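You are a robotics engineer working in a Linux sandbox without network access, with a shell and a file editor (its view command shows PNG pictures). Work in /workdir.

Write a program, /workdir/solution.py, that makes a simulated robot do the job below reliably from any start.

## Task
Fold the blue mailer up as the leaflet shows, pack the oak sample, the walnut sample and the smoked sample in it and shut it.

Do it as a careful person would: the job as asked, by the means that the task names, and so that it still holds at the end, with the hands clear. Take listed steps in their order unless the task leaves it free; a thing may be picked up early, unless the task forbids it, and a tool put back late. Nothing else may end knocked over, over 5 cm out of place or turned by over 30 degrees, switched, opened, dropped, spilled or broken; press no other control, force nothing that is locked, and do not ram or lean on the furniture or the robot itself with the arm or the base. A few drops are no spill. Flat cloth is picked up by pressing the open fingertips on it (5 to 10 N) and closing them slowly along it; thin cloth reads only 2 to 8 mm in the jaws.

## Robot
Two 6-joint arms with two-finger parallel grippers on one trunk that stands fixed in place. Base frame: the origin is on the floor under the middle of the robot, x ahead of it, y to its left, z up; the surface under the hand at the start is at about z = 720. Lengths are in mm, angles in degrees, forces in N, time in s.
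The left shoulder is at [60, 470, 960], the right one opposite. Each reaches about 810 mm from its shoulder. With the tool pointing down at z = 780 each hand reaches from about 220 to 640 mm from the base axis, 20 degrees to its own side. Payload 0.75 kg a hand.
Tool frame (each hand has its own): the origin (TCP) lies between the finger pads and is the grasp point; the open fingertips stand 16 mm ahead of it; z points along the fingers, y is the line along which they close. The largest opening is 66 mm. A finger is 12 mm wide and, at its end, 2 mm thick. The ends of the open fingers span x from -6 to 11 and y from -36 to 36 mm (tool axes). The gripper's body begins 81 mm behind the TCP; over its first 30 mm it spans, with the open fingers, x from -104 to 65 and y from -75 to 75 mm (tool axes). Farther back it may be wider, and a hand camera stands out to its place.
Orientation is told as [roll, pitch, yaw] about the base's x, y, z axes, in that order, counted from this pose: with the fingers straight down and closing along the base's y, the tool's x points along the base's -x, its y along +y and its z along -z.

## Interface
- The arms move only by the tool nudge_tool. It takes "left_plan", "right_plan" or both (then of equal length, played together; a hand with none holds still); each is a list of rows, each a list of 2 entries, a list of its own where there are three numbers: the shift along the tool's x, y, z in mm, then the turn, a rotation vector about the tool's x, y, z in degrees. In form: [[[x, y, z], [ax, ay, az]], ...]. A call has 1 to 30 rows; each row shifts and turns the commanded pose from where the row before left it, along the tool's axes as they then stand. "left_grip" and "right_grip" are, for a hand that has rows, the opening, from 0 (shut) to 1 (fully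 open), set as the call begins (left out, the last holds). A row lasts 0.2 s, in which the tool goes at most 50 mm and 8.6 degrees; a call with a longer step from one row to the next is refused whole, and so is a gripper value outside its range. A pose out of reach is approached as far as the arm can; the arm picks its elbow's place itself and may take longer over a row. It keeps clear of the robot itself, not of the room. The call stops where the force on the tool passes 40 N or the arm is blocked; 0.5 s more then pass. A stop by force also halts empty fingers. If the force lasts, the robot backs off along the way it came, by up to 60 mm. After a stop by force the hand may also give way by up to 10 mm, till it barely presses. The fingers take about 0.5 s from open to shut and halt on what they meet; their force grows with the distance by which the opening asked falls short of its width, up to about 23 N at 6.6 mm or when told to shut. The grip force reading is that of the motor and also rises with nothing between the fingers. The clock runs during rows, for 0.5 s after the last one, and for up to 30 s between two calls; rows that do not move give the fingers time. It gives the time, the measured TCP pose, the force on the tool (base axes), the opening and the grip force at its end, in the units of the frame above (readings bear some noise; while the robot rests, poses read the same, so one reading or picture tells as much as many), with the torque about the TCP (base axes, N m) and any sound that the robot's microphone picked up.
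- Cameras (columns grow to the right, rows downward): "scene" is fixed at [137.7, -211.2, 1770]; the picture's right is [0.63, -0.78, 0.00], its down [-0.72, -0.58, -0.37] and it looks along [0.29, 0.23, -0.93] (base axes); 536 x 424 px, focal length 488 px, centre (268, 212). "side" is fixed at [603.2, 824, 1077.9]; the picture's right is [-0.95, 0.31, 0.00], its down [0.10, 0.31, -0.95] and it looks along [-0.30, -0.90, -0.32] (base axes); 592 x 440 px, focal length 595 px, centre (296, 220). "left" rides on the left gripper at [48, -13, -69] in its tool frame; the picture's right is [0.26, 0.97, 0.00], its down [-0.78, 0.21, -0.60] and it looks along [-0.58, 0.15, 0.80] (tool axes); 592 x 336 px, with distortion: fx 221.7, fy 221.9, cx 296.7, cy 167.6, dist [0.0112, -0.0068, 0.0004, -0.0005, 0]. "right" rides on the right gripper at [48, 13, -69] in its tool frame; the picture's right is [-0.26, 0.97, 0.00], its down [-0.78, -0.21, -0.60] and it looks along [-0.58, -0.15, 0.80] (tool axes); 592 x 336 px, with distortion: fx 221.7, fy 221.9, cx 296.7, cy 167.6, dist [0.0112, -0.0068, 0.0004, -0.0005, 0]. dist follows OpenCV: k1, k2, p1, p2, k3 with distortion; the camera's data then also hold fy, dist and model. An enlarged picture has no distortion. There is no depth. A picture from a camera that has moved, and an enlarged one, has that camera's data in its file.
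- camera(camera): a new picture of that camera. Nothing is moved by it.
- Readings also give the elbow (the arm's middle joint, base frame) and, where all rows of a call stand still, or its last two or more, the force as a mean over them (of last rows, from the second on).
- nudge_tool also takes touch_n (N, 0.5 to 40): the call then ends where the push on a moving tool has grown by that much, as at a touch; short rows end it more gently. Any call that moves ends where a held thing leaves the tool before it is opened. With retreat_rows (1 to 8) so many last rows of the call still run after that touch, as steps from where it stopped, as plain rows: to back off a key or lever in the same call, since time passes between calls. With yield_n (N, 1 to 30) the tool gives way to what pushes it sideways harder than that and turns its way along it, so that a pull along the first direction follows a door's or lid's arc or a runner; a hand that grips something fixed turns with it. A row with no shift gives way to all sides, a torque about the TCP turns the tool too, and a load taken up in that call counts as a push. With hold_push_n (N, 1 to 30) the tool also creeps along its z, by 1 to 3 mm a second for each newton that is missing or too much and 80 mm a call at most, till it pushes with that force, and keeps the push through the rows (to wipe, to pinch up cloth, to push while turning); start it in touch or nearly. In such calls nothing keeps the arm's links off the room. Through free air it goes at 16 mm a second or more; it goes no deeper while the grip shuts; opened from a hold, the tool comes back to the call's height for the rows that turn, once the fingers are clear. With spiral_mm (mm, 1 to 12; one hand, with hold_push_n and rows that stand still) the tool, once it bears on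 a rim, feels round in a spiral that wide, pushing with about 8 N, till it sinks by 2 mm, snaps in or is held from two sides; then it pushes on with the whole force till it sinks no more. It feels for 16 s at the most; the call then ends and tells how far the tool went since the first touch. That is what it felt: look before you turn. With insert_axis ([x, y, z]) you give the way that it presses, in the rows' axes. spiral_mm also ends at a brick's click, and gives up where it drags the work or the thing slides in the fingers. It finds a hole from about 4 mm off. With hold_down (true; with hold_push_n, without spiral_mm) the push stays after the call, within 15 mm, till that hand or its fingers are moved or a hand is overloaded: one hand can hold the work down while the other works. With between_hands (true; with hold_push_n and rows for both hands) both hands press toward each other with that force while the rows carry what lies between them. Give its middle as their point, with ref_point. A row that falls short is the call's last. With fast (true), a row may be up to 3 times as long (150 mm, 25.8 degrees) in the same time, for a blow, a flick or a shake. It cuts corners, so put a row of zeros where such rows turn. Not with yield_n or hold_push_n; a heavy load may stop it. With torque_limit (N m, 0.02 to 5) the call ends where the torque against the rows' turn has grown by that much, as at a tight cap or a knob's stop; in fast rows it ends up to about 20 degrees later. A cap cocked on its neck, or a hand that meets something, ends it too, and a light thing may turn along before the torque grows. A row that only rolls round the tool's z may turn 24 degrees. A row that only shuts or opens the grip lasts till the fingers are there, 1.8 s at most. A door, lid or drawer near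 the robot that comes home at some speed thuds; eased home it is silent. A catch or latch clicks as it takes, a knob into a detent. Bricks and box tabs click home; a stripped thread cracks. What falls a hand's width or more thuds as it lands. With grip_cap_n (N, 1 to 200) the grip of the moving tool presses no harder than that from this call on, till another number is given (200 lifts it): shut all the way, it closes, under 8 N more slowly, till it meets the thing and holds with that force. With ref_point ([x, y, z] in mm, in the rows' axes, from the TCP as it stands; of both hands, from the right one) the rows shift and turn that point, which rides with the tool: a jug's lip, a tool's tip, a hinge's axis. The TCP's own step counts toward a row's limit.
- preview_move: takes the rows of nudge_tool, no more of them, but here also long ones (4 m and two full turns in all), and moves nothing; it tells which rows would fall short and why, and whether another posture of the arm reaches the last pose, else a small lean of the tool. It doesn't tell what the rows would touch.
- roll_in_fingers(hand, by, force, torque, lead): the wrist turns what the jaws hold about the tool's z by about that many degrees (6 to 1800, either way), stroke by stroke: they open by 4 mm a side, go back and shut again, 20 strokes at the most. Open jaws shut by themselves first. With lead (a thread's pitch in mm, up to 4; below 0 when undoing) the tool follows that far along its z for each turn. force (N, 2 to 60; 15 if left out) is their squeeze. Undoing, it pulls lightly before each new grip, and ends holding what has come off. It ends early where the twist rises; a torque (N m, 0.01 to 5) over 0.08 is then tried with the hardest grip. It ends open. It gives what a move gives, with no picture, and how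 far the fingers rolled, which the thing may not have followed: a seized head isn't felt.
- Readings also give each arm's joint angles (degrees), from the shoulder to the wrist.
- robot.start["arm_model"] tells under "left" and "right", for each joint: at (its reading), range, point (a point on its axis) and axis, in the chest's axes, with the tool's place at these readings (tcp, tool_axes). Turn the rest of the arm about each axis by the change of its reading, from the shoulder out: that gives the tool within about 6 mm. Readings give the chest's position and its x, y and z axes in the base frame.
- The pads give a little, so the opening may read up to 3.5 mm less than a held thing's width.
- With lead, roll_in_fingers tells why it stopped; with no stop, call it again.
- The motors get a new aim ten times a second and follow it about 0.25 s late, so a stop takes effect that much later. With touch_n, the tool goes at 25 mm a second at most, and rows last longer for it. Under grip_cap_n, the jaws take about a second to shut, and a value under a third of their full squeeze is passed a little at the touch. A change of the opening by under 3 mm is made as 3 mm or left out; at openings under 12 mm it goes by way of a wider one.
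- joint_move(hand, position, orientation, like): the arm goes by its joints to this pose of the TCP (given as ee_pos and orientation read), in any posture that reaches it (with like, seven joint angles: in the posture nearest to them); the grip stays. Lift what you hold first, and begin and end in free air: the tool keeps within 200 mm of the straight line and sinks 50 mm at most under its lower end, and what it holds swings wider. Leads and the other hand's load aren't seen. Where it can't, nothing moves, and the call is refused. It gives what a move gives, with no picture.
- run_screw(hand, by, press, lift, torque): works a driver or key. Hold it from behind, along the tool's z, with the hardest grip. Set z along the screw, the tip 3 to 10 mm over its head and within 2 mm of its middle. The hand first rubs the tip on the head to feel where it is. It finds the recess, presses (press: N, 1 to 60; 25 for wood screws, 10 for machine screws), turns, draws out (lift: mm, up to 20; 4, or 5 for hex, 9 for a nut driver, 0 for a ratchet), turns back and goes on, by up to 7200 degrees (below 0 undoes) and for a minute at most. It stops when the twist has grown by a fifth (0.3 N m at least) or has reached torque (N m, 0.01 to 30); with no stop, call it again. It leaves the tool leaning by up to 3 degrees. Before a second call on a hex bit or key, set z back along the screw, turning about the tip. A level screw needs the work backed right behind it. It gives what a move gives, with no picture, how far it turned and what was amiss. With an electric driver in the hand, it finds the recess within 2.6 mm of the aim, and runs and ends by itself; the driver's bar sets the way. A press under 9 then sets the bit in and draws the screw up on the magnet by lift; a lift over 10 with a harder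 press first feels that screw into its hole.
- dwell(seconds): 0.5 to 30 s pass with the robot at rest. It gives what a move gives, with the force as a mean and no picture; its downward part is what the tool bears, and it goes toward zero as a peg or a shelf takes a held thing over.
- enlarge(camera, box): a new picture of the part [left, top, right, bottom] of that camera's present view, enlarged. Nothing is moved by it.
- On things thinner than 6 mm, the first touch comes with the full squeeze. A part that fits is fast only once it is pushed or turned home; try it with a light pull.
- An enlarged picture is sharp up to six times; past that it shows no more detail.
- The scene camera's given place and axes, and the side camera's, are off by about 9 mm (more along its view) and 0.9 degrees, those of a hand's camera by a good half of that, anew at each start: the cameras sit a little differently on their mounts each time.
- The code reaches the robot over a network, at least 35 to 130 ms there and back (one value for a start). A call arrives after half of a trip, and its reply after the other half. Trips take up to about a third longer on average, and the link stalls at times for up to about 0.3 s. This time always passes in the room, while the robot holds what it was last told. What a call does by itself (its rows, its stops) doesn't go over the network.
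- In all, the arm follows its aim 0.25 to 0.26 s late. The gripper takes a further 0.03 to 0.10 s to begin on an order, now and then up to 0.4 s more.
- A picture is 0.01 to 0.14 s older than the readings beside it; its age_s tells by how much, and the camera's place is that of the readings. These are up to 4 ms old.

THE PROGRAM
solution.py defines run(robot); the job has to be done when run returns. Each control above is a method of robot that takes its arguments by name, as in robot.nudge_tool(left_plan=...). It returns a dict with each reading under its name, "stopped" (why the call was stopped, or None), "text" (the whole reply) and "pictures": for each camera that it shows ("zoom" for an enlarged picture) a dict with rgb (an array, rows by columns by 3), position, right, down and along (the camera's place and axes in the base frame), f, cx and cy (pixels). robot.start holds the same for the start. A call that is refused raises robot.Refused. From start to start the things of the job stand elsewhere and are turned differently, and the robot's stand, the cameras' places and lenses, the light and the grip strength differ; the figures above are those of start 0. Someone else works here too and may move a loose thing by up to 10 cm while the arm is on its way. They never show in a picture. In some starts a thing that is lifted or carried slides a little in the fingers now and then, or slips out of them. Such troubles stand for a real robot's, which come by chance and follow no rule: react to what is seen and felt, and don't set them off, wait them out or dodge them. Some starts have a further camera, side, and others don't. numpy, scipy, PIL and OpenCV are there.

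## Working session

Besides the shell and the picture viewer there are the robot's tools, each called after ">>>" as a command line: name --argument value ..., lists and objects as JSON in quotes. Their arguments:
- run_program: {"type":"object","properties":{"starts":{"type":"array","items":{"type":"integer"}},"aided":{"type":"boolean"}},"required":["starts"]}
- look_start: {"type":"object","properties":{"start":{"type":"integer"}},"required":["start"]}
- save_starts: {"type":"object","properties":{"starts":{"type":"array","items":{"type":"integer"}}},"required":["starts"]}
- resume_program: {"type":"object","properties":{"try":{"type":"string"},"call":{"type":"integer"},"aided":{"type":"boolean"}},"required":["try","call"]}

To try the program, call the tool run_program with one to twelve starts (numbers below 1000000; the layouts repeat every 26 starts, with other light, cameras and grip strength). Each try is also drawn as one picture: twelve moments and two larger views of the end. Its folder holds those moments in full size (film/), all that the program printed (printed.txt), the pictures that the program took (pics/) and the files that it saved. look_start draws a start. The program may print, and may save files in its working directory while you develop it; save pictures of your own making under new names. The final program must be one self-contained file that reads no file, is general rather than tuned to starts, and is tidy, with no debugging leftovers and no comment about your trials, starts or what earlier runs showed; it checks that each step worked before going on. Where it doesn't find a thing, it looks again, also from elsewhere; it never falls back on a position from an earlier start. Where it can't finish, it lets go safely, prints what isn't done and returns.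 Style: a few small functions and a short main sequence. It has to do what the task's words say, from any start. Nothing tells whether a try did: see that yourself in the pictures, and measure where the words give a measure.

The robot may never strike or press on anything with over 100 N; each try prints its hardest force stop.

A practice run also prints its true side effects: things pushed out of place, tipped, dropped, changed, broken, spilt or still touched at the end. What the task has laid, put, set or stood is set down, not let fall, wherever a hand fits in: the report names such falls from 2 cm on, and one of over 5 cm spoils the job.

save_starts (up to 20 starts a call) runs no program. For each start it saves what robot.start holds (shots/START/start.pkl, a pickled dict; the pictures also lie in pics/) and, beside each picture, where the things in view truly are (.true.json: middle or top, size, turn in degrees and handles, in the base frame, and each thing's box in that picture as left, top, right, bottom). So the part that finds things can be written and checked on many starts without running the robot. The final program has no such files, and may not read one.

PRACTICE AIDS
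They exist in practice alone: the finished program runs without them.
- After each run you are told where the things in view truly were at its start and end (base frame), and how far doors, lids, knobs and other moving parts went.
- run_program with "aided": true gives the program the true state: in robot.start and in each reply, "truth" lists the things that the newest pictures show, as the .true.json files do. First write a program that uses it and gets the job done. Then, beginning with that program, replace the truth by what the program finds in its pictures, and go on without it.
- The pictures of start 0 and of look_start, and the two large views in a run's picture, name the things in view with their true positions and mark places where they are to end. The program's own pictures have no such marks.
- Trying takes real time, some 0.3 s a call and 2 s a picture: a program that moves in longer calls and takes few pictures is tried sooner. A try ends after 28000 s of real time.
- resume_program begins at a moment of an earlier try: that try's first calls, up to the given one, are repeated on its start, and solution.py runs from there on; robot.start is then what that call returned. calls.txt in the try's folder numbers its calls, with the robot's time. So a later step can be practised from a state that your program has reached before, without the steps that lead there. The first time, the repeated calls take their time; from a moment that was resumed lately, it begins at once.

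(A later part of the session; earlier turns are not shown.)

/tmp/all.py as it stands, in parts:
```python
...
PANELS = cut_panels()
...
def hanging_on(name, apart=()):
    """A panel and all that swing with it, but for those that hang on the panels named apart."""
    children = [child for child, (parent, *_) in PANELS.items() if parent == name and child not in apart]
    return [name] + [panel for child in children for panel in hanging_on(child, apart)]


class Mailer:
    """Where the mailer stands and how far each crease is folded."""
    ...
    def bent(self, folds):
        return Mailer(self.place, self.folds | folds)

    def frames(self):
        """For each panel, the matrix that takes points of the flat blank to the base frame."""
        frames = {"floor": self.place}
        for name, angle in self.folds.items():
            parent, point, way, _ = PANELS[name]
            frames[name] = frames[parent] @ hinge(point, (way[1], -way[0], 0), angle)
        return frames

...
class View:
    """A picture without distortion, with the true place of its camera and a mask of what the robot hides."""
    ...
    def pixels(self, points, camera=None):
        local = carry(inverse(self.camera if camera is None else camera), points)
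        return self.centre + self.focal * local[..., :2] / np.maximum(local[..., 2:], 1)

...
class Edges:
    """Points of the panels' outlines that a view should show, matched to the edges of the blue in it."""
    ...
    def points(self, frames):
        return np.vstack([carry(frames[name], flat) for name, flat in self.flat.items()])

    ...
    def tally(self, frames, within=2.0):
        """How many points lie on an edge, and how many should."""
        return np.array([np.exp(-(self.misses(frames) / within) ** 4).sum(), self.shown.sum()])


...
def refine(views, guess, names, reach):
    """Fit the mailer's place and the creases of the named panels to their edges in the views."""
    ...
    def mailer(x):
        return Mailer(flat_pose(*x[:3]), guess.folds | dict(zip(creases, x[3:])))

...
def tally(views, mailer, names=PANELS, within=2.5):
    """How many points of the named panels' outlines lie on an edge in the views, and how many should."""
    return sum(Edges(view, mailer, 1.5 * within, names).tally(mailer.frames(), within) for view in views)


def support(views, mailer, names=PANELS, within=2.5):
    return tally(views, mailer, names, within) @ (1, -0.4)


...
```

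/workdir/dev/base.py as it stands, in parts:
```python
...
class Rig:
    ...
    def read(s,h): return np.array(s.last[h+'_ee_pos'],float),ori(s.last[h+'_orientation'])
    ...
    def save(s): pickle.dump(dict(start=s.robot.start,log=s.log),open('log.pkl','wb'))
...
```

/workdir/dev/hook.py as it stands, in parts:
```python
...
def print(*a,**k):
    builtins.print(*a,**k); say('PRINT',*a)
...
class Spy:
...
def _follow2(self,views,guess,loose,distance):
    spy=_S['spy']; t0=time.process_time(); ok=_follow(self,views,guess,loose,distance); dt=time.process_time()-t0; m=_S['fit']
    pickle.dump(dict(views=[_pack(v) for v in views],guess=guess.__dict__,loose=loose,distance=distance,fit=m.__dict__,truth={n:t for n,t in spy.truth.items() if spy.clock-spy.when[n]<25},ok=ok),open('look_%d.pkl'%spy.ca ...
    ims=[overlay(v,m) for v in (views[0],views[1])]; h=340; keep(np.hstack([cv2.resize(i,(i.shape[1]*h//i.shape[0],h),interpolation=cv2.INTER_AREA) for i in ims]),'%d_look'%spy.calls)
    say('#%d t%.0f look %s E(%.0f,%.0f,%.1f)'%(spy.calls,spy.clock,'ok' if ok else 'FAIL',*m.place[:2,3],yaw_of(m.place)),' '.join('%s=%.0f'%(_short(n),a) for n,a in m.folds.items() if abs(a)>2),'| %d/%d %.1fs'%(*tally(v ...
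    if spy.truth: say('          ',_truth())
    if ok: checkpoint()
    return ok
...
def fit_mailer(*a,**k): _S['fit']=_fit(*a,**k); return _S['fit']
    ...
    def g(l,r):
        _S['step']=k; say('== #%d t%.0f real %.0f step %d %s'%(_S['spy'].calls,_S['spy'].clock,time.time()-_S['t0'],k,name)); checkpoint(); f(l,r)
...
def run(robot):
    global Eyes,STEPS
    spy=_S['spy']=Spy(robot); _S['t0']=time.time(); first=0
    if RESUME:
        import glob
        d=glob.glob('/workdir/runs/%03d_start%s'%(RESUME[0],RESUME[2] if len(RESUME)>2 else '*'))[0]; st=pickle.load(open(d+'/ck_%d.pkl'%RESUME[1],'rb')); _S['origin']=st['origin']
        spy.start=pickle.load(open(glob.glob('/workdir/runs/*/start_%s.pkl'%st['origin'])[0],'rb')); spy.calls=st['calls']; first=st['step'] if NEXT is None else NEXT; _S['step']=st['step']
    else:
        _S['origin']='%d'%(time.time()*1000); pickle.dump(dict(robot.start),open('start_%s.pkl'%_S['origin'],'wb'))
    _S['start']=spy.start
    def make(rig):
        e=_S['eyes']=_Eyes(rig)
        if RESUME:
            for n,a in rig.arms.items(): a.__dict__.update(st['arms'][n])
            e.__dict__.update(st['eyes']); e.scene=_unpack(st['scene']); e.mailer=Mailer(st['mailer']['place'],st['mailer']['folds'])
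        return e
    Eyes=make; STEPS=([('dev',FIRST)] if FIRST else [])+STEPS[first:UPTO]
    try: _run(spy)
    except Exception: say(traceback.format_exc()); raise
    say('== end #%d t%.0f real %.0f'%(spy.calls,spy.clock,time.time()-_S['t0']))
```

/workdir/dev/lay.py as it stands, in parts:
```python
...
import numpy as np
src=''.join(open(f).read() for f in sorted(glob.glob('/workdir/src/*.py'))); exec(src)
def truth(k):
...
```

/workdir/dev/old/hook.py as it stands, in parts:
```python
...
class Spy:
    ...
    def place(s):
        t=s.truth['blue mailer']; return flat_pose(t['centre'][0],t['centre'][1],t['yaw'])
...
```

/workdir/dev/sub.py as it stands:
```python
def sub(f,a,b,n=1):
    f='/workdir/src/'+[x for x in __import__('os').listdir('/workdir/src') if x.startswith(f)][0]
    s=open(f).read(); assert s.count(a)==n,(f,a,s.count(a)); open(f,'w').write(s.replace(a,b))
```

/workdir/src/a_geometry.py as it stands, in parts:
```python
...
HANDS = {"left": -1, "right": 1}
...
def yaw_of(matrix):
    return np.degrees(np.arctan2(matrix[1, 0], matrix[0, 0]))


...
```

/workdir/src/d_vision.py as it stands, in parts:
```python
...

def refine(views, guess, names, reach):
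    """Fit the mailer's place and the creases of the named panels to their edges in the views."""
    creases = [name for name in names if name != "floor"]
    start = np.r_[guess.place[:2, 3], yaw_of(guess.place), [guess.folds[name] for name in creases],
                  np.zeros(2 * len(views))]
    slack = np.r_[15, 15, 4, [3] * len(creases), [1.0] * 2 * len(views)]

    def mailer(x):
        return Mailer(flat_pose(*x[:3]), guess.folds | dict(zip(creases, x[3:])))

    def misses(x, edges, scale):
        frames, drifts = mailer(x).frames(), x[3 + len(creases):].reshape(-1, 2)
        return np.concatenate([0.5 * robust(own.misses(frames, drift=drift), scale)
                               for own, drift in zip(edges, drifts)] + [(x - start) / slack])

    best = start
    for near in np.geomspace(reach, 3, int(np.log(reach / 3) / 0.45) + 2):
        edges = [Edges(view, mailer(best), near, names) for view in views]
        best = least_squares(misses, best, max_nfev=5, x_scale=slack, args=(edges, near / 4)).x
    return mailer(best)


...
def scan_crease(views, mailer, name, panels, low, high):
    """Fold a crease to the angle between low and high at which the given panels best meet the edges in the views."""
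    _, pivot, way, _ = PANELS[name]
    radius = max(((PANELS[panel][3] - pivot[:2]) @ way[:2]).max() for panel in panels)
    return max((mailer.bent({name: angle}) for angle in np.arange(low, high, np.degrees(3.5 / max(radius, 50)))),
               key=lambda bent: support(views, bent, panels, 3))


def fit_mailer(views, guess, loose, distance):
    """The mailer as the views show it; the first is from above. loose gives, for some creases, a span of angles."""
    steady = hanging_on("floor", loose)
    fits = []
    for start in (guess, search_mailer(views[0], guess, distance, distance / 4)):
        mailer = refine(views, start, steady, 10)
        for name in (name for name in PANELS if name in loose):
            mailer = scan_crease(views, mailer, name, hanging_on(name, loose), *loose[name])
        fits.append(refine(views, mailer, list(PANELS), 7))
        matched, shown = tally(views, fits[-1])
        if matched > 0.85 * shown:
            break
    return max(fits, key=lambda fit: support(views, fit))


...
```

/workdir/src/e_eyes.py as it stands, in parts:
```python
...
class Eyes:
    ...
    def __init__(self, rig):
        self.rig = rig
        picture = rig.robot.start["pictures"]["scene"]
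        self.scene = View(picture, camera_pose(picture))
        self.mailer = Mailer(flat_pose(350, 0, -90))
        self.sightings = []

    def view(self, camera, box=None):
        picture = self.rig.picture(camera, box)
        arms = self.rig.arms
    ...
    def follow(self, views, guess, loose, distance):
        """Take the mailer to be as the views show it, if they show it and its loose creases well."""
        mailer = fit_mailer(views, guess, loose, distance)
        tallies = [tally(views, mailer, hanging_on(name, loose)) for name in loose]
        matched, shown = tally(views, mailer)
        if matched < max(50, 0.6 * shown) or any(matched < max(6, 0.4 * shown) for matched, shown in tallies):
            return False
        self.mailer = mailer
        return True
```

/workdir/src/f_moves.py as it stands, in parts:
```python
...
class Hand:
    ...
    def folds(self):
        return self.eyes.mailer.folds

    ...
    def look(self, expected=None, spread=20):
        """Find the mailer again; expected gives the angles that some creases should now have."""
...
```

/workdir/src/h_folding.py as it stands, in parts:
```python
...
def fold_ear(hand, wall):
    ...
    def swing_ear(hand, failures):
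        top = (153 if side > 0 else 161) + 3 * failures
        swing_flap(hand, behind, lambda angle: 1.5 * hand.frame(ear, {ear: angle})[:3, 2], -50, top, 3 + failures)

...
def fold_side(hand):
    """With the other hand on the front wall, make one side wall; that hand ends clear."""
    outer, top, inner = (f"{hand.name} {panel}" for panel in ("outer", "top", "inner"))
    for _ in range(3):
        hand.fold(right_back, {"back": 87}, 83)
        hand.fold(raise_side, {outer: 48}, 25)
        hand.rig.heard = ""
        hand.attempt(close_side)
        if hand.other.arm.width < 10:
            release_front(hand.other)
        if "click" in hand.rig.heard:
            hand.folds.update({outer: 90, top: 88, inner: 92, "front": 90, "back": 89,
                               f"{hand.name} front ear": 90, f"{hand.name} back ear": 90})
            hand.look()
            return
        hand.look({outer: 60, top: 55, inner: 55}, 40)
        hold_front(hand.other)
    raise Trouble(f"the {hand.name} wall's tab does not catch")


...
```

```bash
cd /workdir; grep -A1 " look " runs/048_start18/log.txt | grep -v "^--" | cut -c1-230 | head -70
```

```text
#61 t157 look ok E(261,87,-71.1) tuck=-4 lw=-2 ro=-2 | 486/563 0.5s
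           T(254,89,-70.0 tilt 0) 
#97 t231 look ok E(261,87,-71.1) front=-2 tuck=-5 lw=-3 ri=3 | 482/561 0.6s
           T(254,89,-70.0 tilt 0) 
#128 t287 look ok E(261,87,-71.1) front=-4 tuck=-5 lw=-2 ri=3 | 477/547 0.6s
           T(254,89,-70.0 tilt 0) 
#137 t305 look ok E(261,86,-71.2) front=-4 tuck=-3 | 534/563 0.6s
           T(254,89,-70.0 tilt 0) 
#147 t330 look ok E(312,-2,-89.1) tuck=-3 ri=3 | 603/628 0.6s
           T(307,1,-88.0 tilt 0) 
#158 t345 look ok E(313,-4,-88.9) tuck=-3 rw=-2 ri=3 | 485/499 0.6s
           T(307,-1,-88.0 tilt 0) 
#179 t398 look ok E(312,-4,-89.7) back=42 lid=2 tuck=-4 lfe=-2 ri=3 | 418/521 2.6s back 244/323
           T(306,-2,-89.0 tilt 0) bw=42
#186 t412 look ok E(312,-5,-89.5) back=42 tuck=-3 rw=9 | 604/674 0.6s
           T(307,-2,-89.0 tilt 0) rlw=9
#198 t433 look ok E(386,-5,-90.1) back=39 rw=12 | 612/662 0.6s
           T(380,-1,-89.0 tilt 0) 
#208 t452 look ok E(393,-6,-90.1) back=38 tuck=9 rw=13 rt=-2 | 629/654 0.6s
           T(388,-2,-89.0 tilt 0) rlw=9
#219 t466 look ok E(395,-8,-90.2) back=37 tuck=10 rw=13 ro=2 rt=-3 | 473/497 0.5s
           T(389,-3,-89.0 tilt 0) bw=38
#240 t507 look ok E(397,-8,-89.9) front=57 back=37 lid=2 tuck=10 rw=13 ro=2 rt=-3 | 444/476 0.7s front 154/168
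           T(391,-4,-89.0 tilt 0) bw=38 fw=56
#253 t529 look ok E(396,-9,-89.6) front=56 back=38 tuck=10 rw=12 rt=-3 | 523/564 0.5s
           T(391,-5,-89.0 tilt 0) bw=38 fw=56
#265 t564 look ok E(400,-9,-88.9) front=86 back=38 tuck=13 lfe=-11 rfe=-10 rw=13 rt=-3 | 529/633 1.6s front 93/112 lfe 44/56 rfe 37/46
           T(394,-5,-88.0 tilt 0) bw=38 fw=88 lfe=-12 rfe=-12
#272 t575 look ok E(401,-9,-88.6) front=86 back=39 tuck=12 lfe=-11 rfe=-11 rw=13 rt=-2 | 623/710 0.6s
           T(395,-5,-88.0 tilt 0) lfe=-12 rfe=-12
#282 t592 look ok E(380,-6,-89.9) front=86 back=39 tuck=10 lfe=-12 lbe=2 rfe=-11 rw=13 rt=-2 | 597/710 1.1s
           T(374,-2,-89.0 tilt 0) lfe=-12 rfe=-12
#290 t602 look ok E(380,-6,-89.9) front=86 back=38 tuck=11 lfe=-12 rfe=-11 rw=13 rt=-3 | 575/642 0.6s
           T(374,-3,-89.0 tilt 0) bw=38 fw=88 lfe=-12 rfe=-12
#313 t665 look ok E(378,-7,-90.6) front=84 back=89 tuck=6 lfe=-11 lbe=-16 rfe=-11 rbe=-14 rw=11 ro=3 rt=-4 | 485/648 2.6s back 125/187 lbe 15/20 rbe 31/35
           T(372,-3,-90.0 tilt 0) bw=89 fw=84 lbe=-14 lfe=-12 rlw=8
#320 t677 look ok E(380,-6,-89.9) front=84 back=89 tuck=2 lfe=-11 lbe=-16 lt=-2 rfe=-12 rbe=-16 rw=7 rt=-3 | 610/749 1.0s
           T(375,-3,-89.0 tilt 0) lbe=-14 lfe=-12 rfe=-12 rlw=8
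#329 t694 look ok E(384,-7,-89.7) front=89 back=87 tuck=4 lfe=-11 lbe=-16 rfe=-10 rbe=-14 rw=10 ro=2 rt=-4 | 466/551 1.1s
           T(379,-3,-89.0 tilt 0) bw=87 fw=90 lbe=-14 lfe=-12 rfe=-12
#341 t729 look ok E(385,-7,-89.0) front=89 back=85 tuck=4 lfe=-11 lbe=-16 rfe=78 rbe=-14 rw=10 ro=3 rt=-5 | 515/589 0.8s rfe 36/37 front 50/67
           T(380,-4,-88.0 tilt 0) bw=85 fw=90 lbe=-14 lfe=-12 rfe=79
#353 t763 look ok E(384,-9,-89.9) front=89 back=73 tuck=4 lfe=-11 lbe=-15 li=2 rfe=78 rbe=90 rw=11 ro=3 rt=-4 | 529/643 2.3s rbe 51/59 back 206/290
           T(379,-5,-89.0 tilt 0) bw=74 fw=90 lbe=-14 lfe=-11 rbe=90 rfe=79
#360 t780 look ok E(384,-9,-89.8) front=86 back=74 tuck=5 lfe=-11 lbe=-15 rfe=78 rbe=90 rw=11 ro=3 rt=-4 | 723/853 1.3s
           T(379,-5,-89.0 tilt 0) lfe=-11 rbe=90 rfe=78 rlw=9
#370 t798 look ok E(376,-7,-90.5) front=88 back=75 tuck=4 lfe=-11 lbe=-15 lw=2 rfe=78 rbe=91 rw=8 ro=2 rt=-4 | 493/572 0.6s
           T(371,-4,-90.0 tilt 0) bw=74 fw=89 lfe=-11 rbe=90 rfe=78 rlw=9
#382 t833 look ok E(374,-9,-90.1) front=89 back=75 tuck=4 lfe=85 lbe=-15 lw=2 lo=3 lt=-2 rfe=78 rbe=92 rw=8 ro=2 rt=-4 | 497/582 0.9s lfe 25/37 front 51/56
           T(369,-6,-89.0 tilt 0) bw=74 fw=89 lfe=82 rbe=90 rfe=78 rlw=9
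#394 t868 look ok E(373,-10,-90.2) front=89 back=71 tuck=3 lfe=85 lbe=89 lw=2 lo=2 lt=-2 rfe=78 rbe=92 rw=9 ro=2 rt=-4 | 520/614 2.2s lbe 39/46 back 232/278
           T(368,-7,-89.0 tilt 0) bw=71 fw=90 lbe=88 lfe=66 rbe=90 rfe=78 rlw=9
#404 t890 look ok E(373,-10,-90.0) front=89 back=77 lid=3 tuck=2 lfe=85 lbe=90 lo=3 lt=-3 rfe=78 rbe=93 rw=10 ro=2 rt=-3 | 497/617 2.0s back 258/326
           T(368,-7,-89.0 tilt 0) bw=78 fw=90 lbe=88 lfe=66 rbe=90 rfe=78 rlw=9
#414 t914 look ok E(371,-9,-88.9) front=89 back=75 lid=3 lfe=85 lbe=90 lo=3 lt=-3 rfe=78 rbe=93 rw=7 ro=2 rt=-3 | 517/620 2.0s back 271/328
           T(366,-6,-88.0 tilt 0) bw=76 fw=90 lbe=88 lfe=66 rbe=90 rfe=78 rlw=6
#424 t937 look ok E(369,-7,-88.5) front=89 back=76 lid=3 lfe=85 lbe=90 lo=3 lt=-3 rfe=79 rbe=93 rw=7 ro=2 rt=-3 | 502/612 1.9s back 257/318
           T(364,-5,-88.0 tilt 0) bw=76 fw=90 lbe=88 lfe=66 rbe=90 rfe=78 rlw=6
#434 t961 look ok E(367,-7,-88.6) front=89 back=76 lid=2 lfe=85 lbe=89 lw=4 lo=3 lt=-3 rfe=79 rbe=93 rw=7 ro=2 rt=-3 | 504/628 1.9s back 260/335
           T(362,-4,-88.0 tilt 0) bw=76 fw=90 lbe=88 lfe=66 rbe=90 rfe=78 rlw=6
```

```bash
cd /workdir; grep -A1 -E " look |^==" runs/049_start18/log.txt | grep -v "^--" | cut -c1-230 | head -90; cat dev/an.py; ls runs/049_start18 | head -50 | tr '\n' ' '
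```

```text
== #318 t677 real 0 step 5 folding the ears in
#320 t677 look ok E(380,-6,-89.9) front=84 back=89 tuck=2 lfe=-11 lbe=-16 lo=2 lt=-2 rfe=-12 rbe=-16 rw=7 rt=-3 | 610/748 1.2s
           T(375,-3,-89.0 tilt 0) lbe=-14 lfe=-12 rfe=-12 rlw=8
#329 t694 look ok E(384,-7,-89.7) front=89 back=87 tuck=4 lfe=-11 lbe=-16 li=2 rfe=-11 rbe=-14 rw=10 ro=3 rt=-4 | 465/550 1.1s
           T(378,-3,-89.0 tilt 0) bw=87 fw=90 lbe=-14 lfe=-12 rfe=-12
#341 t729 look ok E(384,-8,-90.0) front=89 back=75 tuck=3 lfe=-11 lbe=-15 lt=2 li=3 rfe=-11 rbe=89 rw=10 ro=2 rt=-3 | 532/652 2.1s rbe 51/59 back 218/304
           T(378,-4,-89.0 tilt 0) bw=75 fw=90 lbe=-14 lfe=-12 rbe=89 rfe=-12
#355 t767 look ok E(382,-10,-91.0) front=89 back=74 tuck=3 lfe=-11 lbe=-15 rfe=97 rbe=89 rw=10 ro=3 rt=-4 | 585/687 0.9s rfe 35/37 front 72/80
           T(377,-6,-90.0 tilt 0) bw=75 fw=90 lbe=-14 lfe=-11 rbe=89 rfe=97
#362 t782 look ok E(383,-12,-90.0) front=86 back=75 tuck=5 lfe=-11 lbe=-15 rfe=96 rbe=89 rw=10 ro=3 rt=-4 | 758/887 0.6s
           T(378,-7,-89.0 tilt 0) lfe=-11 rbe=89 rfe=97 rlw=8
#376 t803 look ok E(379,-4,-90.5) front=88 back=76 tuck=4 lfe=-11 lbe=-15 rfe=96 rbe=89 rw=7 ro=3 rt=-4 | 486/560 0.6s
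           T(374,-1,-90.0 tilt 0) bw=75 fw=90 lfe=-11 rbe=89 rfe=97 rlw=8
#388 t837 look ok E(380,-3,-90.6) front=88 back=72 tuck=2 lfe=-11 lbe=92 rfe=96 rbe=90 rw=8 ro=3 rt=-4 | 489/577 2.1s lbe 39/46 back 198/251
           T(374,-1,-90.0 tilt 0) bw=72 fw=90 lbe=91 lfe=-11 rbe=89 rfe=97 rlw=8
#401 t874 look ok E(378,-3,-90.0) front=88 back=71 lid=2 lfe=96 lbe=92 lo=3 lt=-3 rfe=96 rbe=90 rw=8 ro=3 rt=-4 | 507/595 0.8s lfe 25/37 front 57/63
           T(373,0,-89.0 tilt 0) bw=72 fw=89 lbe=90 lfe=93 rbe=89 rfe=97 rlw=8
== #401 t874 real 124 step 6 making the side walls
#401 t874 left right_back 0
#411 t898 look ok E(379,-2,-89.9) front=88 back=89 lid=4 lfe=97 lbe=93 lw=3 lo=3 lt=-3 rfe=96 rbe=90 rw=7 ro=3 rt=-4 | 459/562 1.9s back 211/266
           T(373,0,-89.0 tilt 0) bw=89 fw=89 lbe=90 lfe=93 rbe=89 rfe=97 rlw=8
#433 t935 look ok E(377,-6,-90.5) front=89 back=83 lid=3 lfe=95 lbe=92 lw=3 lo=49 lt=-2 rfe=96 rbe=91 rw=9 ro=2 rt=-4 | 404/557 1.7s lo 101/153
           T(371,-2,-90.0 tilt 0) bw=84 fw=90 lfe=93 rbe=89 rfe=97 rlw=8
#470 t991 look ok E(382,-12,-91.0) front=87 back=88 lid=2 lfe=92 lbe=91 lw=3 lo=88 lt=89 li=92 rfe=97 rbe=90 rw=8 rt=-4 | 507/640 1.1s
           T(376,-8,-90.0 tilt 0) lfe=89 liw=98 low=90 lwt=82 rbe=88 rfe=96 rlw=8
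#481 t1010 look ok E(380,-4,-89.8) front=88 back=88 lid=2 tuck=2 lfe=92 lbe=91 lw=3 lo=92 lt=89 li=92 rfe=96 rbe=89 rw=9 ro=4 rt=-5 | 476/548 0.5s
           T(374,1,-89.0 tilt 0) bw=88 fw=90 lbe=89 lfe=89 liw=98 low=90 lwt=82 rbe=88 rfe=96
#506 t1048 look ok E(383,0,-88.2) front=89 back=88 tuck=2 lfe=92 lbe=91 lw=3 lo=94 lt=89 li=92 rfe=94 rbe=88 rw=8 ro=48 rt=-3 ri=3 | 482/571 1.5s ro 159/174
           T(377,4,-87.0 tilt 0) bw=88 fw=90 lbe=89 lfe=90 liw=98 low=90 lwt=82 rfe=96
#543 t1104 look ok E(394,5,-89.1) front=88 back=90 lfe=93 lbe=92 lw=3 lo=89 lt=90 li=92 rfe=90 rbe=90 rw=10 ro=91 rt=88 ri=92 | 483/653 1.1s
           T(387,8,-88.0 tilt 0) lbe=89 lfe=90 liw=98 low=90 lwt=82 rfe=89 riw=97 rlw=9 row=90 rwt=83
== #543 t1104 real 285 step 7 packing the oak sample
#548 samples 1.0s walnut(570,278,0) smoked(562,-280,-53) oak(418,352,-112) T oak(411,356,-113) walnut(558,281,1) smoked(560,-274,-49)
#552 t1122 look ok E(393,4,-88.8) front=89 back=90 lfe=93 lbe=92 lw=2 lo=88 lt=91 li=92 rfe=90 rbe=90 rw=10 ro=97 rt=88 ri=92 | 483/603 1.0s
           T(387,8,-88.0 tilt 0) lbe=89 liw=98 low=90 lwt=82 rbe=89 rfe=89 riw=97 rlw=9 row=90 rwt=83
== #578 t1160 real 308 step 8 packing the walnut sample
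#583 samples 1.0s walnut(570,278,0) smoked(562,-280,-53) T oak(393,33,-178) walnut(558,281,1) smoked(560,-274,-49)
#587 t1178 look ok E(393,4,-88.8) front=89 back=89 lfe=93 lbe=92 lw=2 lo=88 lt=92 li=92 rfe=90 rbe=90 rw=10 ro=97 rt=88 ri=92 | 477/605 1.2s
           T(386,8,-88.0 tilt 0) lbe=89 liw=98 low=90 lwt=82 rbe=89 rfe=90 riw=97 rlw=9 row=90 rwt=83
== #609 t1220 real 335 step 9 packing the smoked sample
#614 samples 1.0s smoked(562,-280,-53) T oak(392,36,180) walnut(387,-17,0) smoked(560,-274,-49)
#618 t1238 look ok E(394,5,-89.0) front=88 back=90 lfe=92 lbe=92 lw=2 lo=89 lt=93 li=92 rfe=90 rbe=89 rw=10 ro=98 rt=88 ri=92 | 467/680 1.1s
           T(386,9,-88.0 tilt 0) lbe=89 lfe=90 liw=98 low=90 lwt=82 rbe=89 rfe=90 riw=97 rlw=9 row=90 rwt=83
== #646 t1284 real 362 step 10 bending the tuck flap and the wings
#649 t1290 look ok E(394,5,-89.1) front=88 back=90 lfe=92 lbe=91 lw=2 lo=89 lt=94 li=92 rfe=91 rbe=89 rw=10 ro=99 rt=88 ri=92 | 449/661 1.1s
           T(386,9,-88.0 tilt 0) lbe=89 lfe=90 liw=98 low=90 lwt=82 rbe=89 rfe=90 riw=97 rlw=9 row=90 rwt=83
#669 t1340 look ok E(405,3,-89.3) front=89 back=91 lid=3 tuck=67 lfe=93 lbe=90 lo=89 lt=95 li=92 rfe=91 rbe=88 ro=98 rt=88 ri=92 | 521/739 1.6s tuck 101/140 lid 104/121
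           T(399,9,-88.0 tilt 0) lbe=90 lfe=90 liw=98 low=90 lwt=82 rbe=90 rfe=90 riw=97 row=90 rwt=83
#682 t1358 look ok E(385,-1,-89.6) front=87 back=92 tuck=66 lfe=93 lbe=90 lw=2 lo=92 lt=95 li=92 rfe=91 rbe=84 ro=99 rt=88 ri=92 | 396/533 1.0s
           T(378,3,-89.0 tilt 1) bw=91 fw=90 lbe=90 lfe=90 liw=98 low=90 lwt=82 rfe=90 riw=96 tf=68
#695 t1398 look ok E(383,0,-90.0) front=87 back=89 tuck=66 lfe=93 lbe=90 lw=3 lo=89 lt=95 li=92 rfe=92 rbe=83 rw=89 ro=100 rt=88 ri=92 | 423/574 1.7s rw 57/62 lid 146/201
           T(375,5,-89.0 tilt 0) bw=89 fw=89 lbe=89 lfe=89 liw=98 low=90 lwt=82 rfe=89 riw=96
#701 t1410 look ok E(381,0,-90.0) front=87 back=90 tuck=66 lfe=92 lbe=90 lw=2 lo=89 lt=96 li=92 rfe=93 rbe=82 rw=89 ro=100 rt=88 ri=92 | 503/694 1.0s
           T(374,4,-89.0 tilt 0) lbe=89 lfe=89 liw=98 low=90 lwt=82 rfe=89 riw=96 rlw=90 row=90 rwt=83
#710 t1425 look ok E(385,2,-89.6) front=89 back=88 lid=3 tuck=66 lfe=91 lbe=89 lo=88 lt=98 li=93 rfe=93 rbe=82 rw=88 ro=100 rt=88 ri=92 | 401/472 0.5s
           T(380,7,-89.0 tilt 0) bw=90 fw=90 lfe=90 rbe=89 rfe=90 riw=96 rlw=90 row=90 rwt=83 tf=68
#723 t1464 look ok E(385,2,-90.0) front=90 back=87 lid=2 tuck=66 lfe=91 lbe=88 lw=91 lo=88 lt=98 li=93 rfe=93 rbe=82 rw=89 ro=100 rt=88 ri=92 | 397/466 0.8s lw 34/35 lid 190/223
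           T(380,7,-89.0 tilt 0) bw=89 fw=90 lfe=89 liw=98 rbe=89 rfe=90 riw=96 rlw=90 row=90 rwt=83
#729 t1475 look ok E(386,3,-90.0) front=89 back=89 tuck=67 lfe=91 lbe=89 lw=92 lo=89 lt=98 li=92 rfe=92 rbe=84 rw=89 ro=99 rt=88 ri=92 | 511/634 1.0s
           T(380,7,-89.0 tilt 0) lbe=89 lfe=89 liw=98 llw=92 low=90 lwt=82 rfe=90 riw=96 rlw=90 row=90 rwt=83
== #729 t1475 real 480 step 11 shutting the lid
#739 t1494 look ok E(387,3,-90.4) front=88 back=90 tuck=66 lfe=91 lbe=89 lw=93 lo=89 lt=98 li=92 rfe=93 rbe=83 rw=89 ro=100 rt=88 ri=92 | 411/590 1.1s
           T(380,7,-89.0 tilt 0) bw=89 fw=90 lbe=89 lfe=89 liw=84 llw=92 low=90 lwt=95 rwt=83 tf=68
#750 t1524 look ok E(385,2,-90.9) front=91 back=91 lid=45 tuck=68 lfe=91 lbe=89 lw=93 lo=89 lt=98 li=92 rfe=95 rbe=83 rw=88 ro=100 rt=88 ri=92 | 379/504 1.6s lid 99/108 tuck 80/84
           T(379,7,-90.0 tilt 0) bw=91 fw=90 lbe=90 lfe=90 liw=84 llw=92 low=90 lwt=95 lid=46 rlw=89 tf=68
#790 t1576 look ok E(389,6,-88.2) front=88 back=91 lid=108 tuck=66 lfe=91 lbe=90 lw=93 lo=88 lt=99 li=92 rfe=95 rbe=84 rw=89 ro=102 rt=88 ri=92 | 457/572 1.7s lid 72/81 tuck 31/34
           T(381,10,-87.0 tilt 0) bw=91 fw=89 lbe=90 lfe=89 liw=84 llw=91 low=90 lwt=95 lid=91 rlw=89 rwt=83 tf=88
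#796 t1592 look ok E(388,6,-88.0) front=88 back=91 lid=109 tuck=66 lfe=92 lbe=89 lw=93 lo=88 lt=100 li=92 rfe=96 rbe=84 rw=91 ro=104 rt=88 ri=92 | 498/610 1.7s lid 98/108
           T(381,11,-87.0 tilt 0) lbe=90 liw=85 llw=91 low=90 lwt=94 rbe=90 rfe=89 riw=96 rlw=89 row=90 rwt=83
== end #796 t1592 real 553
import sys,glob,pickle,numpy as np,cv2
sys.path.insert(0,'/workdir/dev')
from base import *
from PIL import Image
np.set_printoptions(precision=1,suppress=True,linewidth=200)
def rundir(n=None):
    ds=sorted(glob.glob('/workdir/runs/*'),key=lambda d:int(d.split('/')[-1].split('_')[0]))
    if n is None: return ds[-1]
    if int(n)<0: return ds[int(n)]
    return [d for d in ds if int(d.split('/')[-1].split('_')[0])==int(n)][0]
def load(n=None): return pickle.load(open(rundir(n)+'/log.pkl','rb'))
def mont(ims,cols=3,w=None,out='/workdir/dev/a.png',labels=None):
    w=w or ims[0].shape[1]; h=max(int(i.shape[0]*w/i.shape[1]) for i in ims); T=[]
    for k,i in enumerate(ims):
        t=np.zeros((h,w,3),np.uint8); r=cv2.resize(i,(w,int(i.shape[0]*w/i.shape[1])),interpolation=cv2.INTER_AREA); t[:len(r)]=r
        cv2.putText(t,str(labels[k] if labels else k),(4,18),0,.55,(255,0,0),2); T.append(t)
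    while len(T)%cols: T.append(T[0]*0)
    Image.fromarray(np.vstack([np.hstack(T[i:i+cols]) for i in range(0,len(T),cols)])).save(out)
HALF=[(0,-102.3),(5.3,-103.7),(9.3,-107.6),(10.7,-112.8),(85.5,-112.8),(85.5,-110.3),(107,-108.5),(132.3,-94.5),(132.3,-58),(128.7,-54.5),(86,-54.5),(86,-52),(92,-53),(150,-53),(150,-49.3),(215,-46),(215,46),(150,49.3),(150,53),(92,53),(86,52),(86,54.5),(128.7,54.5),(132.3,58),(132.3,94.5),(107,108.5),(85.5,110.3),(85.5,112.4),(78,112.4),(78,115),(86.5,116.5),(104,126),(117,139.6),(129.3,157),(129.3,188),(78,206),(78,212.5),(72.5,212.5),(72.5,249),(70,259),(62.5,266.5),(52.5,269),(0,269)]
OUT=np.array(HALF+[(-u,v) for u,v in HALF[-2:0:-1]],float)
calls.txt ck_318.pkl ck_320.pkl ck_329.pkl ck_341.pkl ck_355.pkl ck_362.pkl ck_376.pkl ck_388.pkl ck_401.pkl ck_411.pkl ck_433.pkl ck_470.pkl ck_481.pkl ck_506.pkl ck_543.pkl ck_552.pkl ck_578.pkl ck_587.pkl ck_609.pkl ck_618.pkl ck_646.pkl ck_649.pkl ck_669.pkl ck_682.pkl ck_695.pkl ck_701.pkl ck_710.pkl ck_723.pkl ck_729.pkl ck_739.pkl ck_750.pkl ck_790.pkl ck_796.pkl film film.png log.txt look_320.pkl look_329.pkl look_341.pkl look_355.pkl look_362.pkl look_376.pkl look_388.pkl look_401.pkl look_411.pkl look_433.pkl look_470.pkl look_481.pkl look_506.pkl 
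```

```bash
cd /workdir; cat dev/base.py | head -20; cat > dev/lk.py <<'EOF'
# offline access to look dumps with the current src
import sys,glob,pickle,numpy as np,cv2,os,time
from PIL import Image
src=''.join(open(f).read() for f in sorted(glob.glob('/workdir/src/*.py')))
exec(compile(src,'src','exec'),globals())
np.set_printoptions(precision=1,suppress=True,linewidth=200)
def _unpack(d):
    v=View.__new__(View); v.__dict__.update(d); v.rgb=v.rgb.astype(np.float32); v.blue=300*(v.rgb[...,2]-v.rgb[...,0])/(v.rgb[...,2]+v.rgb[...,0]+40); return v
def rd(run,start='*'): return glob.glob('/workdir/runs/%03d_start%s'%(run,start))[0]
def load(run,call,start='*'):
    d=pickle.load(open(rd(run,start)+'/look_%d.pkl'%call,'rb')); d['views']=[_unpack(v) for v in d['views']]
    for k in('guess','fit'): d[k]=Mailer(d[k]['place'],d[k]['folds'])
    return d
def overlay(view,mailer=None,reach=4,names=None):
    im=view.rgb.astype(np.uint8).copy()
    cs,_=cv2.findContours(view.hidden,cv2.RETR_LIST,cv2.CHAIN_APPROX_NONE); cv2.drawContours(im,cs,-1,(255,0,255),1)
    if mailer is not None:
        e=Edges(view,mailer,reach,names or PANELS); P=view.pixels(e.points(mailer.frames()))
        for p,sh,fo in zip(P,e.shown,e.found):
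            if sh: cv2.circle(im,tuple(int(x) for x in p*16),14,(0,255,0) if fo else (255,0,0),-1,cv2.LINE_AA,4)
    return im
def mont(ims,cols=3,w=None,out='/workdir/dev/a.png',labels=None):
    w=w or ims[0].shape[1]; h=max(int(i.shape[0]*w/i.shape[1]) for i in ims); T=[]
    for k,i in enumerate(ims):
        t=np.zeros((h,w,3),np.uint8); r=cv2.resize(i,(w,int(i.shape[0]*w/i.shape[1])),interpolation=cv2.INTER_AREA); t[:len(r)]=r
        cv2.putText(t,str(labels[k] if labels else k),(4,18),0,.55,(255,0,0),2); T.append(t)
    while len(T)%cols: T.append(T[0]*0)
    Image.fromarray(np.vstack([np.hstack(T[i:i+cols]) for i in range(0,len(T),cols)])).save(out)
def short(n): return ''.join(w[0] for w in n.split()) if ' ' in n else n
def fmt(m): return '(%.0f,%.0f,%.1f) '%(*m.place[:2,3],yaw_of(m.place))+' '.join('%s=%.0f'%(short(n),a) for n,a in m.folds.items() if abs(a)>2)
EOF
cat > dev/t1.py <<'EOF'
exec(open('/workdir/dev/lk.py').read())
d=load(49,796); m=d['fit']; t=m.bent({'lid':91,'tuck':88,'right outer':90,'left top':88,'right back ear':90,'right front ear':90})
print(sorted(d['truth']))
ims=[overlay(v,x) for x in (m,t) for v in d['views'][:2]]
mont(ims,2,800)
EOF
python3 dev/t1.py
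```

```text
import numpy as np, pickle, time, cv2
from scipy.spatial.transform import Rotation as Rot, Slerp
R0=np.diag([-1.,1,-1])
def rotv(v): return Rot.from_rotvec(np.radians(v)).as_matrix()
def rvec(R): return np.degrees(Rot.from_matrix(R).as_rotvec())
def ori(rpy): return Rot.from_euler('xyz',rpy,degrees=True).as_matrix()@R0
def unit(v): v=np.asarray(v,float); return v/np.linalg.norm(v)
def frame(z,x):
    z=unit(z); x=unit(np.asarray(x,float)-z*(z@np.asarray(x,float))); return np.column_stack([x,np.cross(z,x),z])
class Rig:
    def __init__(s,robot):
        s.robot=robot; s.last=robot.start; s.cmd={h:s.read(h) for h in('left','right')}; s.log=[]; s.out=open('log.txt','w')
    def say(s,*a):
        with np.printoptions(precision=1,suppress=True,linewidth=200): print(*a,file=s.out,flush=True)
    def read(s,h): return np.array(s.last[h+'_ee_pos'],float),ori(s.last[h+'_orientation'])
    def go(s,step=25,turn=6,hold=0,grip={},n=None,kw={},**tg):
        """tg: hand -> (p,R) or list of them"""
        tg={h:(t if isinstance(t,list) else [t]) for h,t in tg.items()}
        rows={h:[] for h in tg}; cur={h:s.cmd[h] for h in tg}
        for k in range(len(next(iter(tg.values())))):
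['blue mailer', 'blue mailer back wall', 'blue mailer front wall', 'blue mailer inside', 'blue mailer left back ear', 'blue mailer left front ear', 'blue mailer left inner wall', 'blue mailer left lid wing', 'blue mailer left outer wall', 'blue mailer left wall top', 'blue mailer lid', 'blue mailer right back ear', 'blue mailer right front ear', 'blue mailer right inner wall', 'blue mailer right lid wing', 'blue mailer right outer wall', 'blue mailer right wall top', 'blue mailer tuck flap', 'oak sample', 'smoked sample', 'walnut sample']
```

View /workdir/dev/a.png

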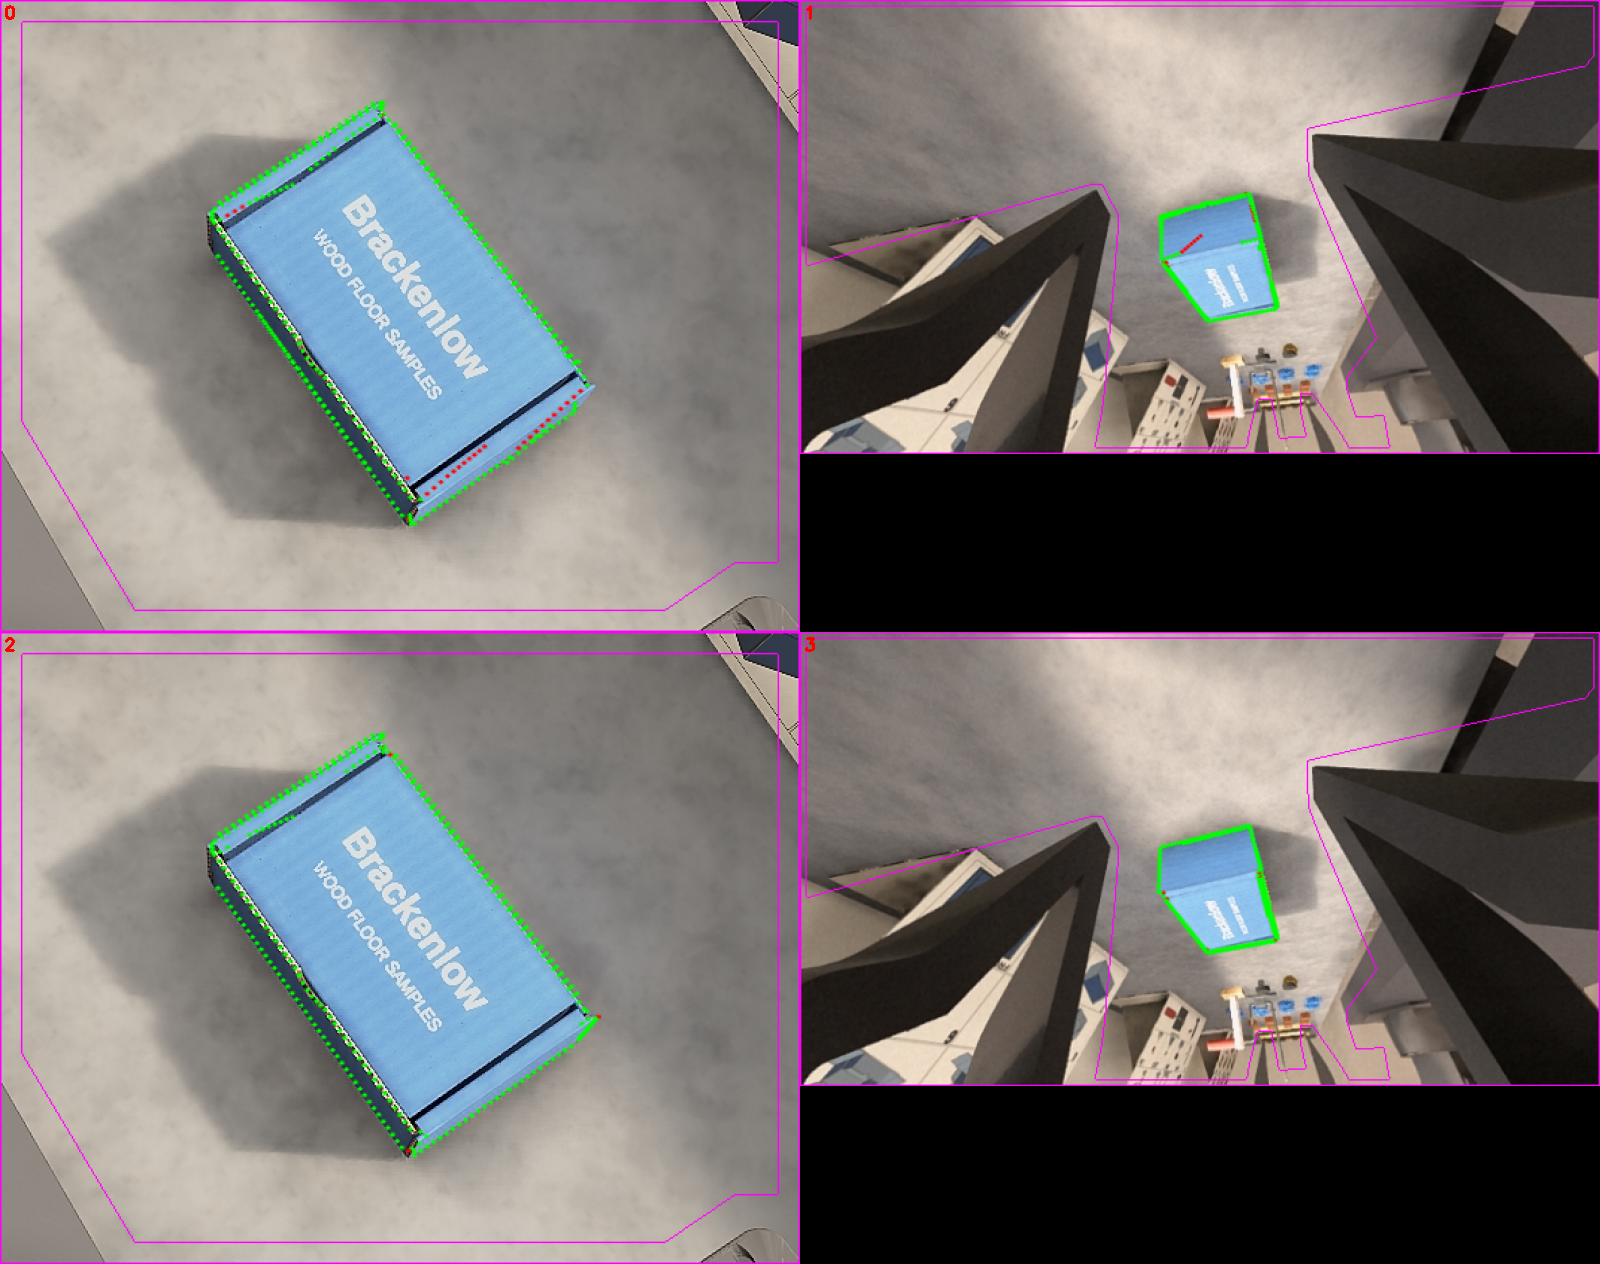

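```bash
cd /workdir; cat > dev/s1.py <<'EOF'
exec(open('/workdir/dev/sub.py').read())
sub('d','''def refine(views, guess, names, reach):
    """Fit the mailer's place and the creases of the named panels to their edges in the views."""
    creases = [name for name in names if name != "floor"]
''','''def refine(views, guess, names, reach, locked=()):
    """Fit the mailer's place and the creases of the named panels to their edges in the views."""
    creases = [name for name in names if name != "floor" and name not in locked]
''')
sub('d','''    return max((mailer.bent({name: angle}) for angle in np.arange(low, high, np.degrees(3.5 / max(radius, 50)))),
               key=lambda bent: support(views, bent, panels, 3))
''','''    angles = np.arange(low, min(high, 93) if name == "lid" else high, np.degrees(3.5 / max(radius, 50)))
    return mailer.bent({name: max(angles, key=lambda angle: support(views, mailer.bent({name: angle}), panels, 3)
                                  - 0.02 * abs(angle - mailer.folds[name]))})
''')
sub('d','def fit_mailer(views, guess, loose, distance):','def fit_mailer(views, guess, loose, locked, distance):')
sub('d','refine(views, start, steady, 10)','refine(views, start, steady, 10, locked)')
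sub('d','refine(views, mailer, list(PANELS), 7))','refine(views, mailer, list(PANELS), 7, locked))')
sub('e','''        self.sightings = []

''','''        self.sightings = []
        self.locked = set()                             # creases that can no longer move

''')
sub('e','''        """Take the mailer to be as the views show it, if they show it and its loose creases well."""
        mailer = fit_mailer(views, guess, loose, distance)
        tallies = [tally(views, mailer, hanging_on(name, loose)) for name in loose]
        matched, shown = tally(views, mailer)
        if matched < max(50, 0.6 * shown) or any(matched < max(6, 0.4 * shown) for matched, shown in tallies):
            return False
        self.mailer = mailer
        return True
''','''        """Take the mailer to be as the views show it, if they show it and its first loose crease well."""
        mailer = fit_mailer(views, guess, loose, self.locked, distance)
        matched, shown = tally(views, mailer)
        if matched < max(50, 0.6 * shown):
            return False
        for rank, name in enumerate(loose):
            matched, shown = tally(views, mailer, hanging_on(name, loose))
            if matched < (0.4 * shown - 3 if rank else max(6, 0.4 * shown)):
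                return False
        self.mailer = mailer
        return True

    def lock(self, folds):
        self.mailer = self.mailer.bent(folds)
        self.locked |= set(folds)
''')
sub('h','''            hand.folds.update({outer: 90, top: 88, inner: 92, "front": 90, "back": 89,
                               f"{hand.name} front ear": 90, f"{hand.name} back ear": 90})
            hand.look()
''','''            hand.eyes.lock({outer: 90, top: 88, inner: 92, "front": 89.5,
                            f"{hand.name} front ear": 90, f"{hand.name} back ear": 90})
            hand.look({"back": 89}, 8)
''')
sub('h','(153 if side > 0 else 161)','(153 if side > 0 else 158)')
EOF
python3 dev/s1.py
cat > dev/t1.py <<'EOF'
exec(open('/workdir/dev/lk.py').read())
L={}
for h in HANDS: L|={f'{h} outer':90,f'{h} top':88,f'{h} inner':92,f'{h} front ear':90,f'{h} back ear':90,'front':89.5}
for c in (543,552,618,649,669,682,695,701,710,723,729,739,750,790,796):
    d=load(49,c); g=d['guess'].bent(L)
    if c==796: g=g.bent({'tuck':88,'lid':90}); d['loose']={'lid':(70,110)}
    t0=time.time(); m=fit_mailer(d['views'],g,d['loose'],set(L),d['distance'])
    print(c,'(%.1f,%.1f,%.1f)'%(*m.place[:2,3],yaw_of(m.place)),{k:round(v) for k,v in m.folds.items() if k not in L},tally(d['views'],m),[tally(d['views'],m,hanging_on(n,d['loose'])) for n in d['loose']],'T',d['truth']['blue mailer']['centre'][:2],d['truth']['blue mailer']['yaw'],'%.1fs'%(time.time()-t0))
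EOF
python3 dev/t1.py
```

```text
543 (392.9,4.2,-89.3) {'back': 90, 'lid': 0, 'tuck': 2, 'left wing': 3, 'right wing': 10} [482.3 649. ] [] T [387.0, 8.0] -88.0 0.7s
552 (392.8,3.9,-88.7) {'back': 89, 'lid': 1, 'tuck': 1, 'left wing': 2, 'right wing': 10} [453.1 586. ] [] T [387.0, 8.0] -88.0 0.7s
618 (393.2,5.3,-89.4) {'back': 90, 'lid': -1, 'tuck': 2, 'left wing': 3, 'right wing': 9} [475.2 630. ] [] T [386.0, 9.0] -88.0 0.8s
649 (393.1,5.4,-89.4) {'back': 90, 'lid': 0, 'tuck': 2, 'left wing': 3, 'right wing': 9} [474.3 637. ] [] T [386.0, 9.0] -88.0 0.8s
669 (404.5,3.7,-89.3) {'back': 90, 'lid': 3, 'tuck': 67, 'left wing': 2, 'right wing': 0} [524.4 666. ] [array([103.8, 140. ]), array([105.7, 122. ])] T [399.0, 9.0] -88.0 1.3s
682 (382.7,-0.6,-89.6) {'back': 90, 'lid': 3, 'tuck': 66, 'left wing': 2, 'right wing': -1} [371.5 442. ] [] T [378.0, 3.0] -89.0 0.8s
695 (380.6,0.6,-90.1) {'back': 89, 'lid': 0, 'tuck': 67, 'left wing': 2, 'right wing': 88} [389.3 498. ] [array([57.9, 63. ]), array([137.7, 201. ])] T [375.0, 5.0] -89.0 1.6s
701 (380.3,0.5,-90.6) {'back': 88, 'lid': 1, 'tuck': 66, 'left wing': 4, 'right wing': 89} [463.3 618. ] [] T [374.0, 4.0] -89.0 0.8s
710 (384.8,3.6,-89.9) {'back': 87, 'lid': 3, 'tuck': 66, 'left wing': 3, 'right wing': 86} [374.8 451. ] [] T [380.0, 7.0] -89.0 0.7s
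723 (384.7,3.6,-90.1) {'back': 88, 'lid': 1, 'tuck': 67, 'left wing': 92, 'right wing': 87} [377.6 451. ] [array([33.5, 35. ]), array([192., 224.])] T [380.0, 7.0] -89.0 1.5s
729 (385.7,3.0,-89.9) {'back': 89, 'lid': 1, 'tuck': 67, 'left wing': 93, 'right wing': 88} [497.4 616. ] [] T [380.0, 7.0] -89.0 0.8s
739 (386.0,3.1,-90.6) {'back': 88, 'lid': 1, 'tuck': 66, 'left wing': 92, 'right wing': 89} [415.3 536. ] [] T [380.0, 7.0] -89.0 0.7s
750 (385.7,2.9,-90.8) {'back': 91, 'lid': 45, 'tuck': 68, 'left wing': 93, 'right wing': 88} [342.2 407. ] [array([ 99.7, 111. ]), array([81.5, 84. ])] T [379.0, 7.0] -90.0 1.3s
790 (387.5,5.9,-88.7) {'back': 91, 'lid': 92, 'tuck': 83, 'left wing': 93, 'right wing': 88} [427.5 529. ] [array([ 93.3, 103. ]), array([53.7, 84. ])] T [381.0, 10.0] -87.0 1.3s
796 (387.0,6.6,-88.3) {'back': 90, 'lid': 87, 'tuck': 88, 'left wing': 93, 'right wing': 89} [486. 600.] [array([144.7, 192. ])] T [381.0, 11.0] -87.0 0.9s
```

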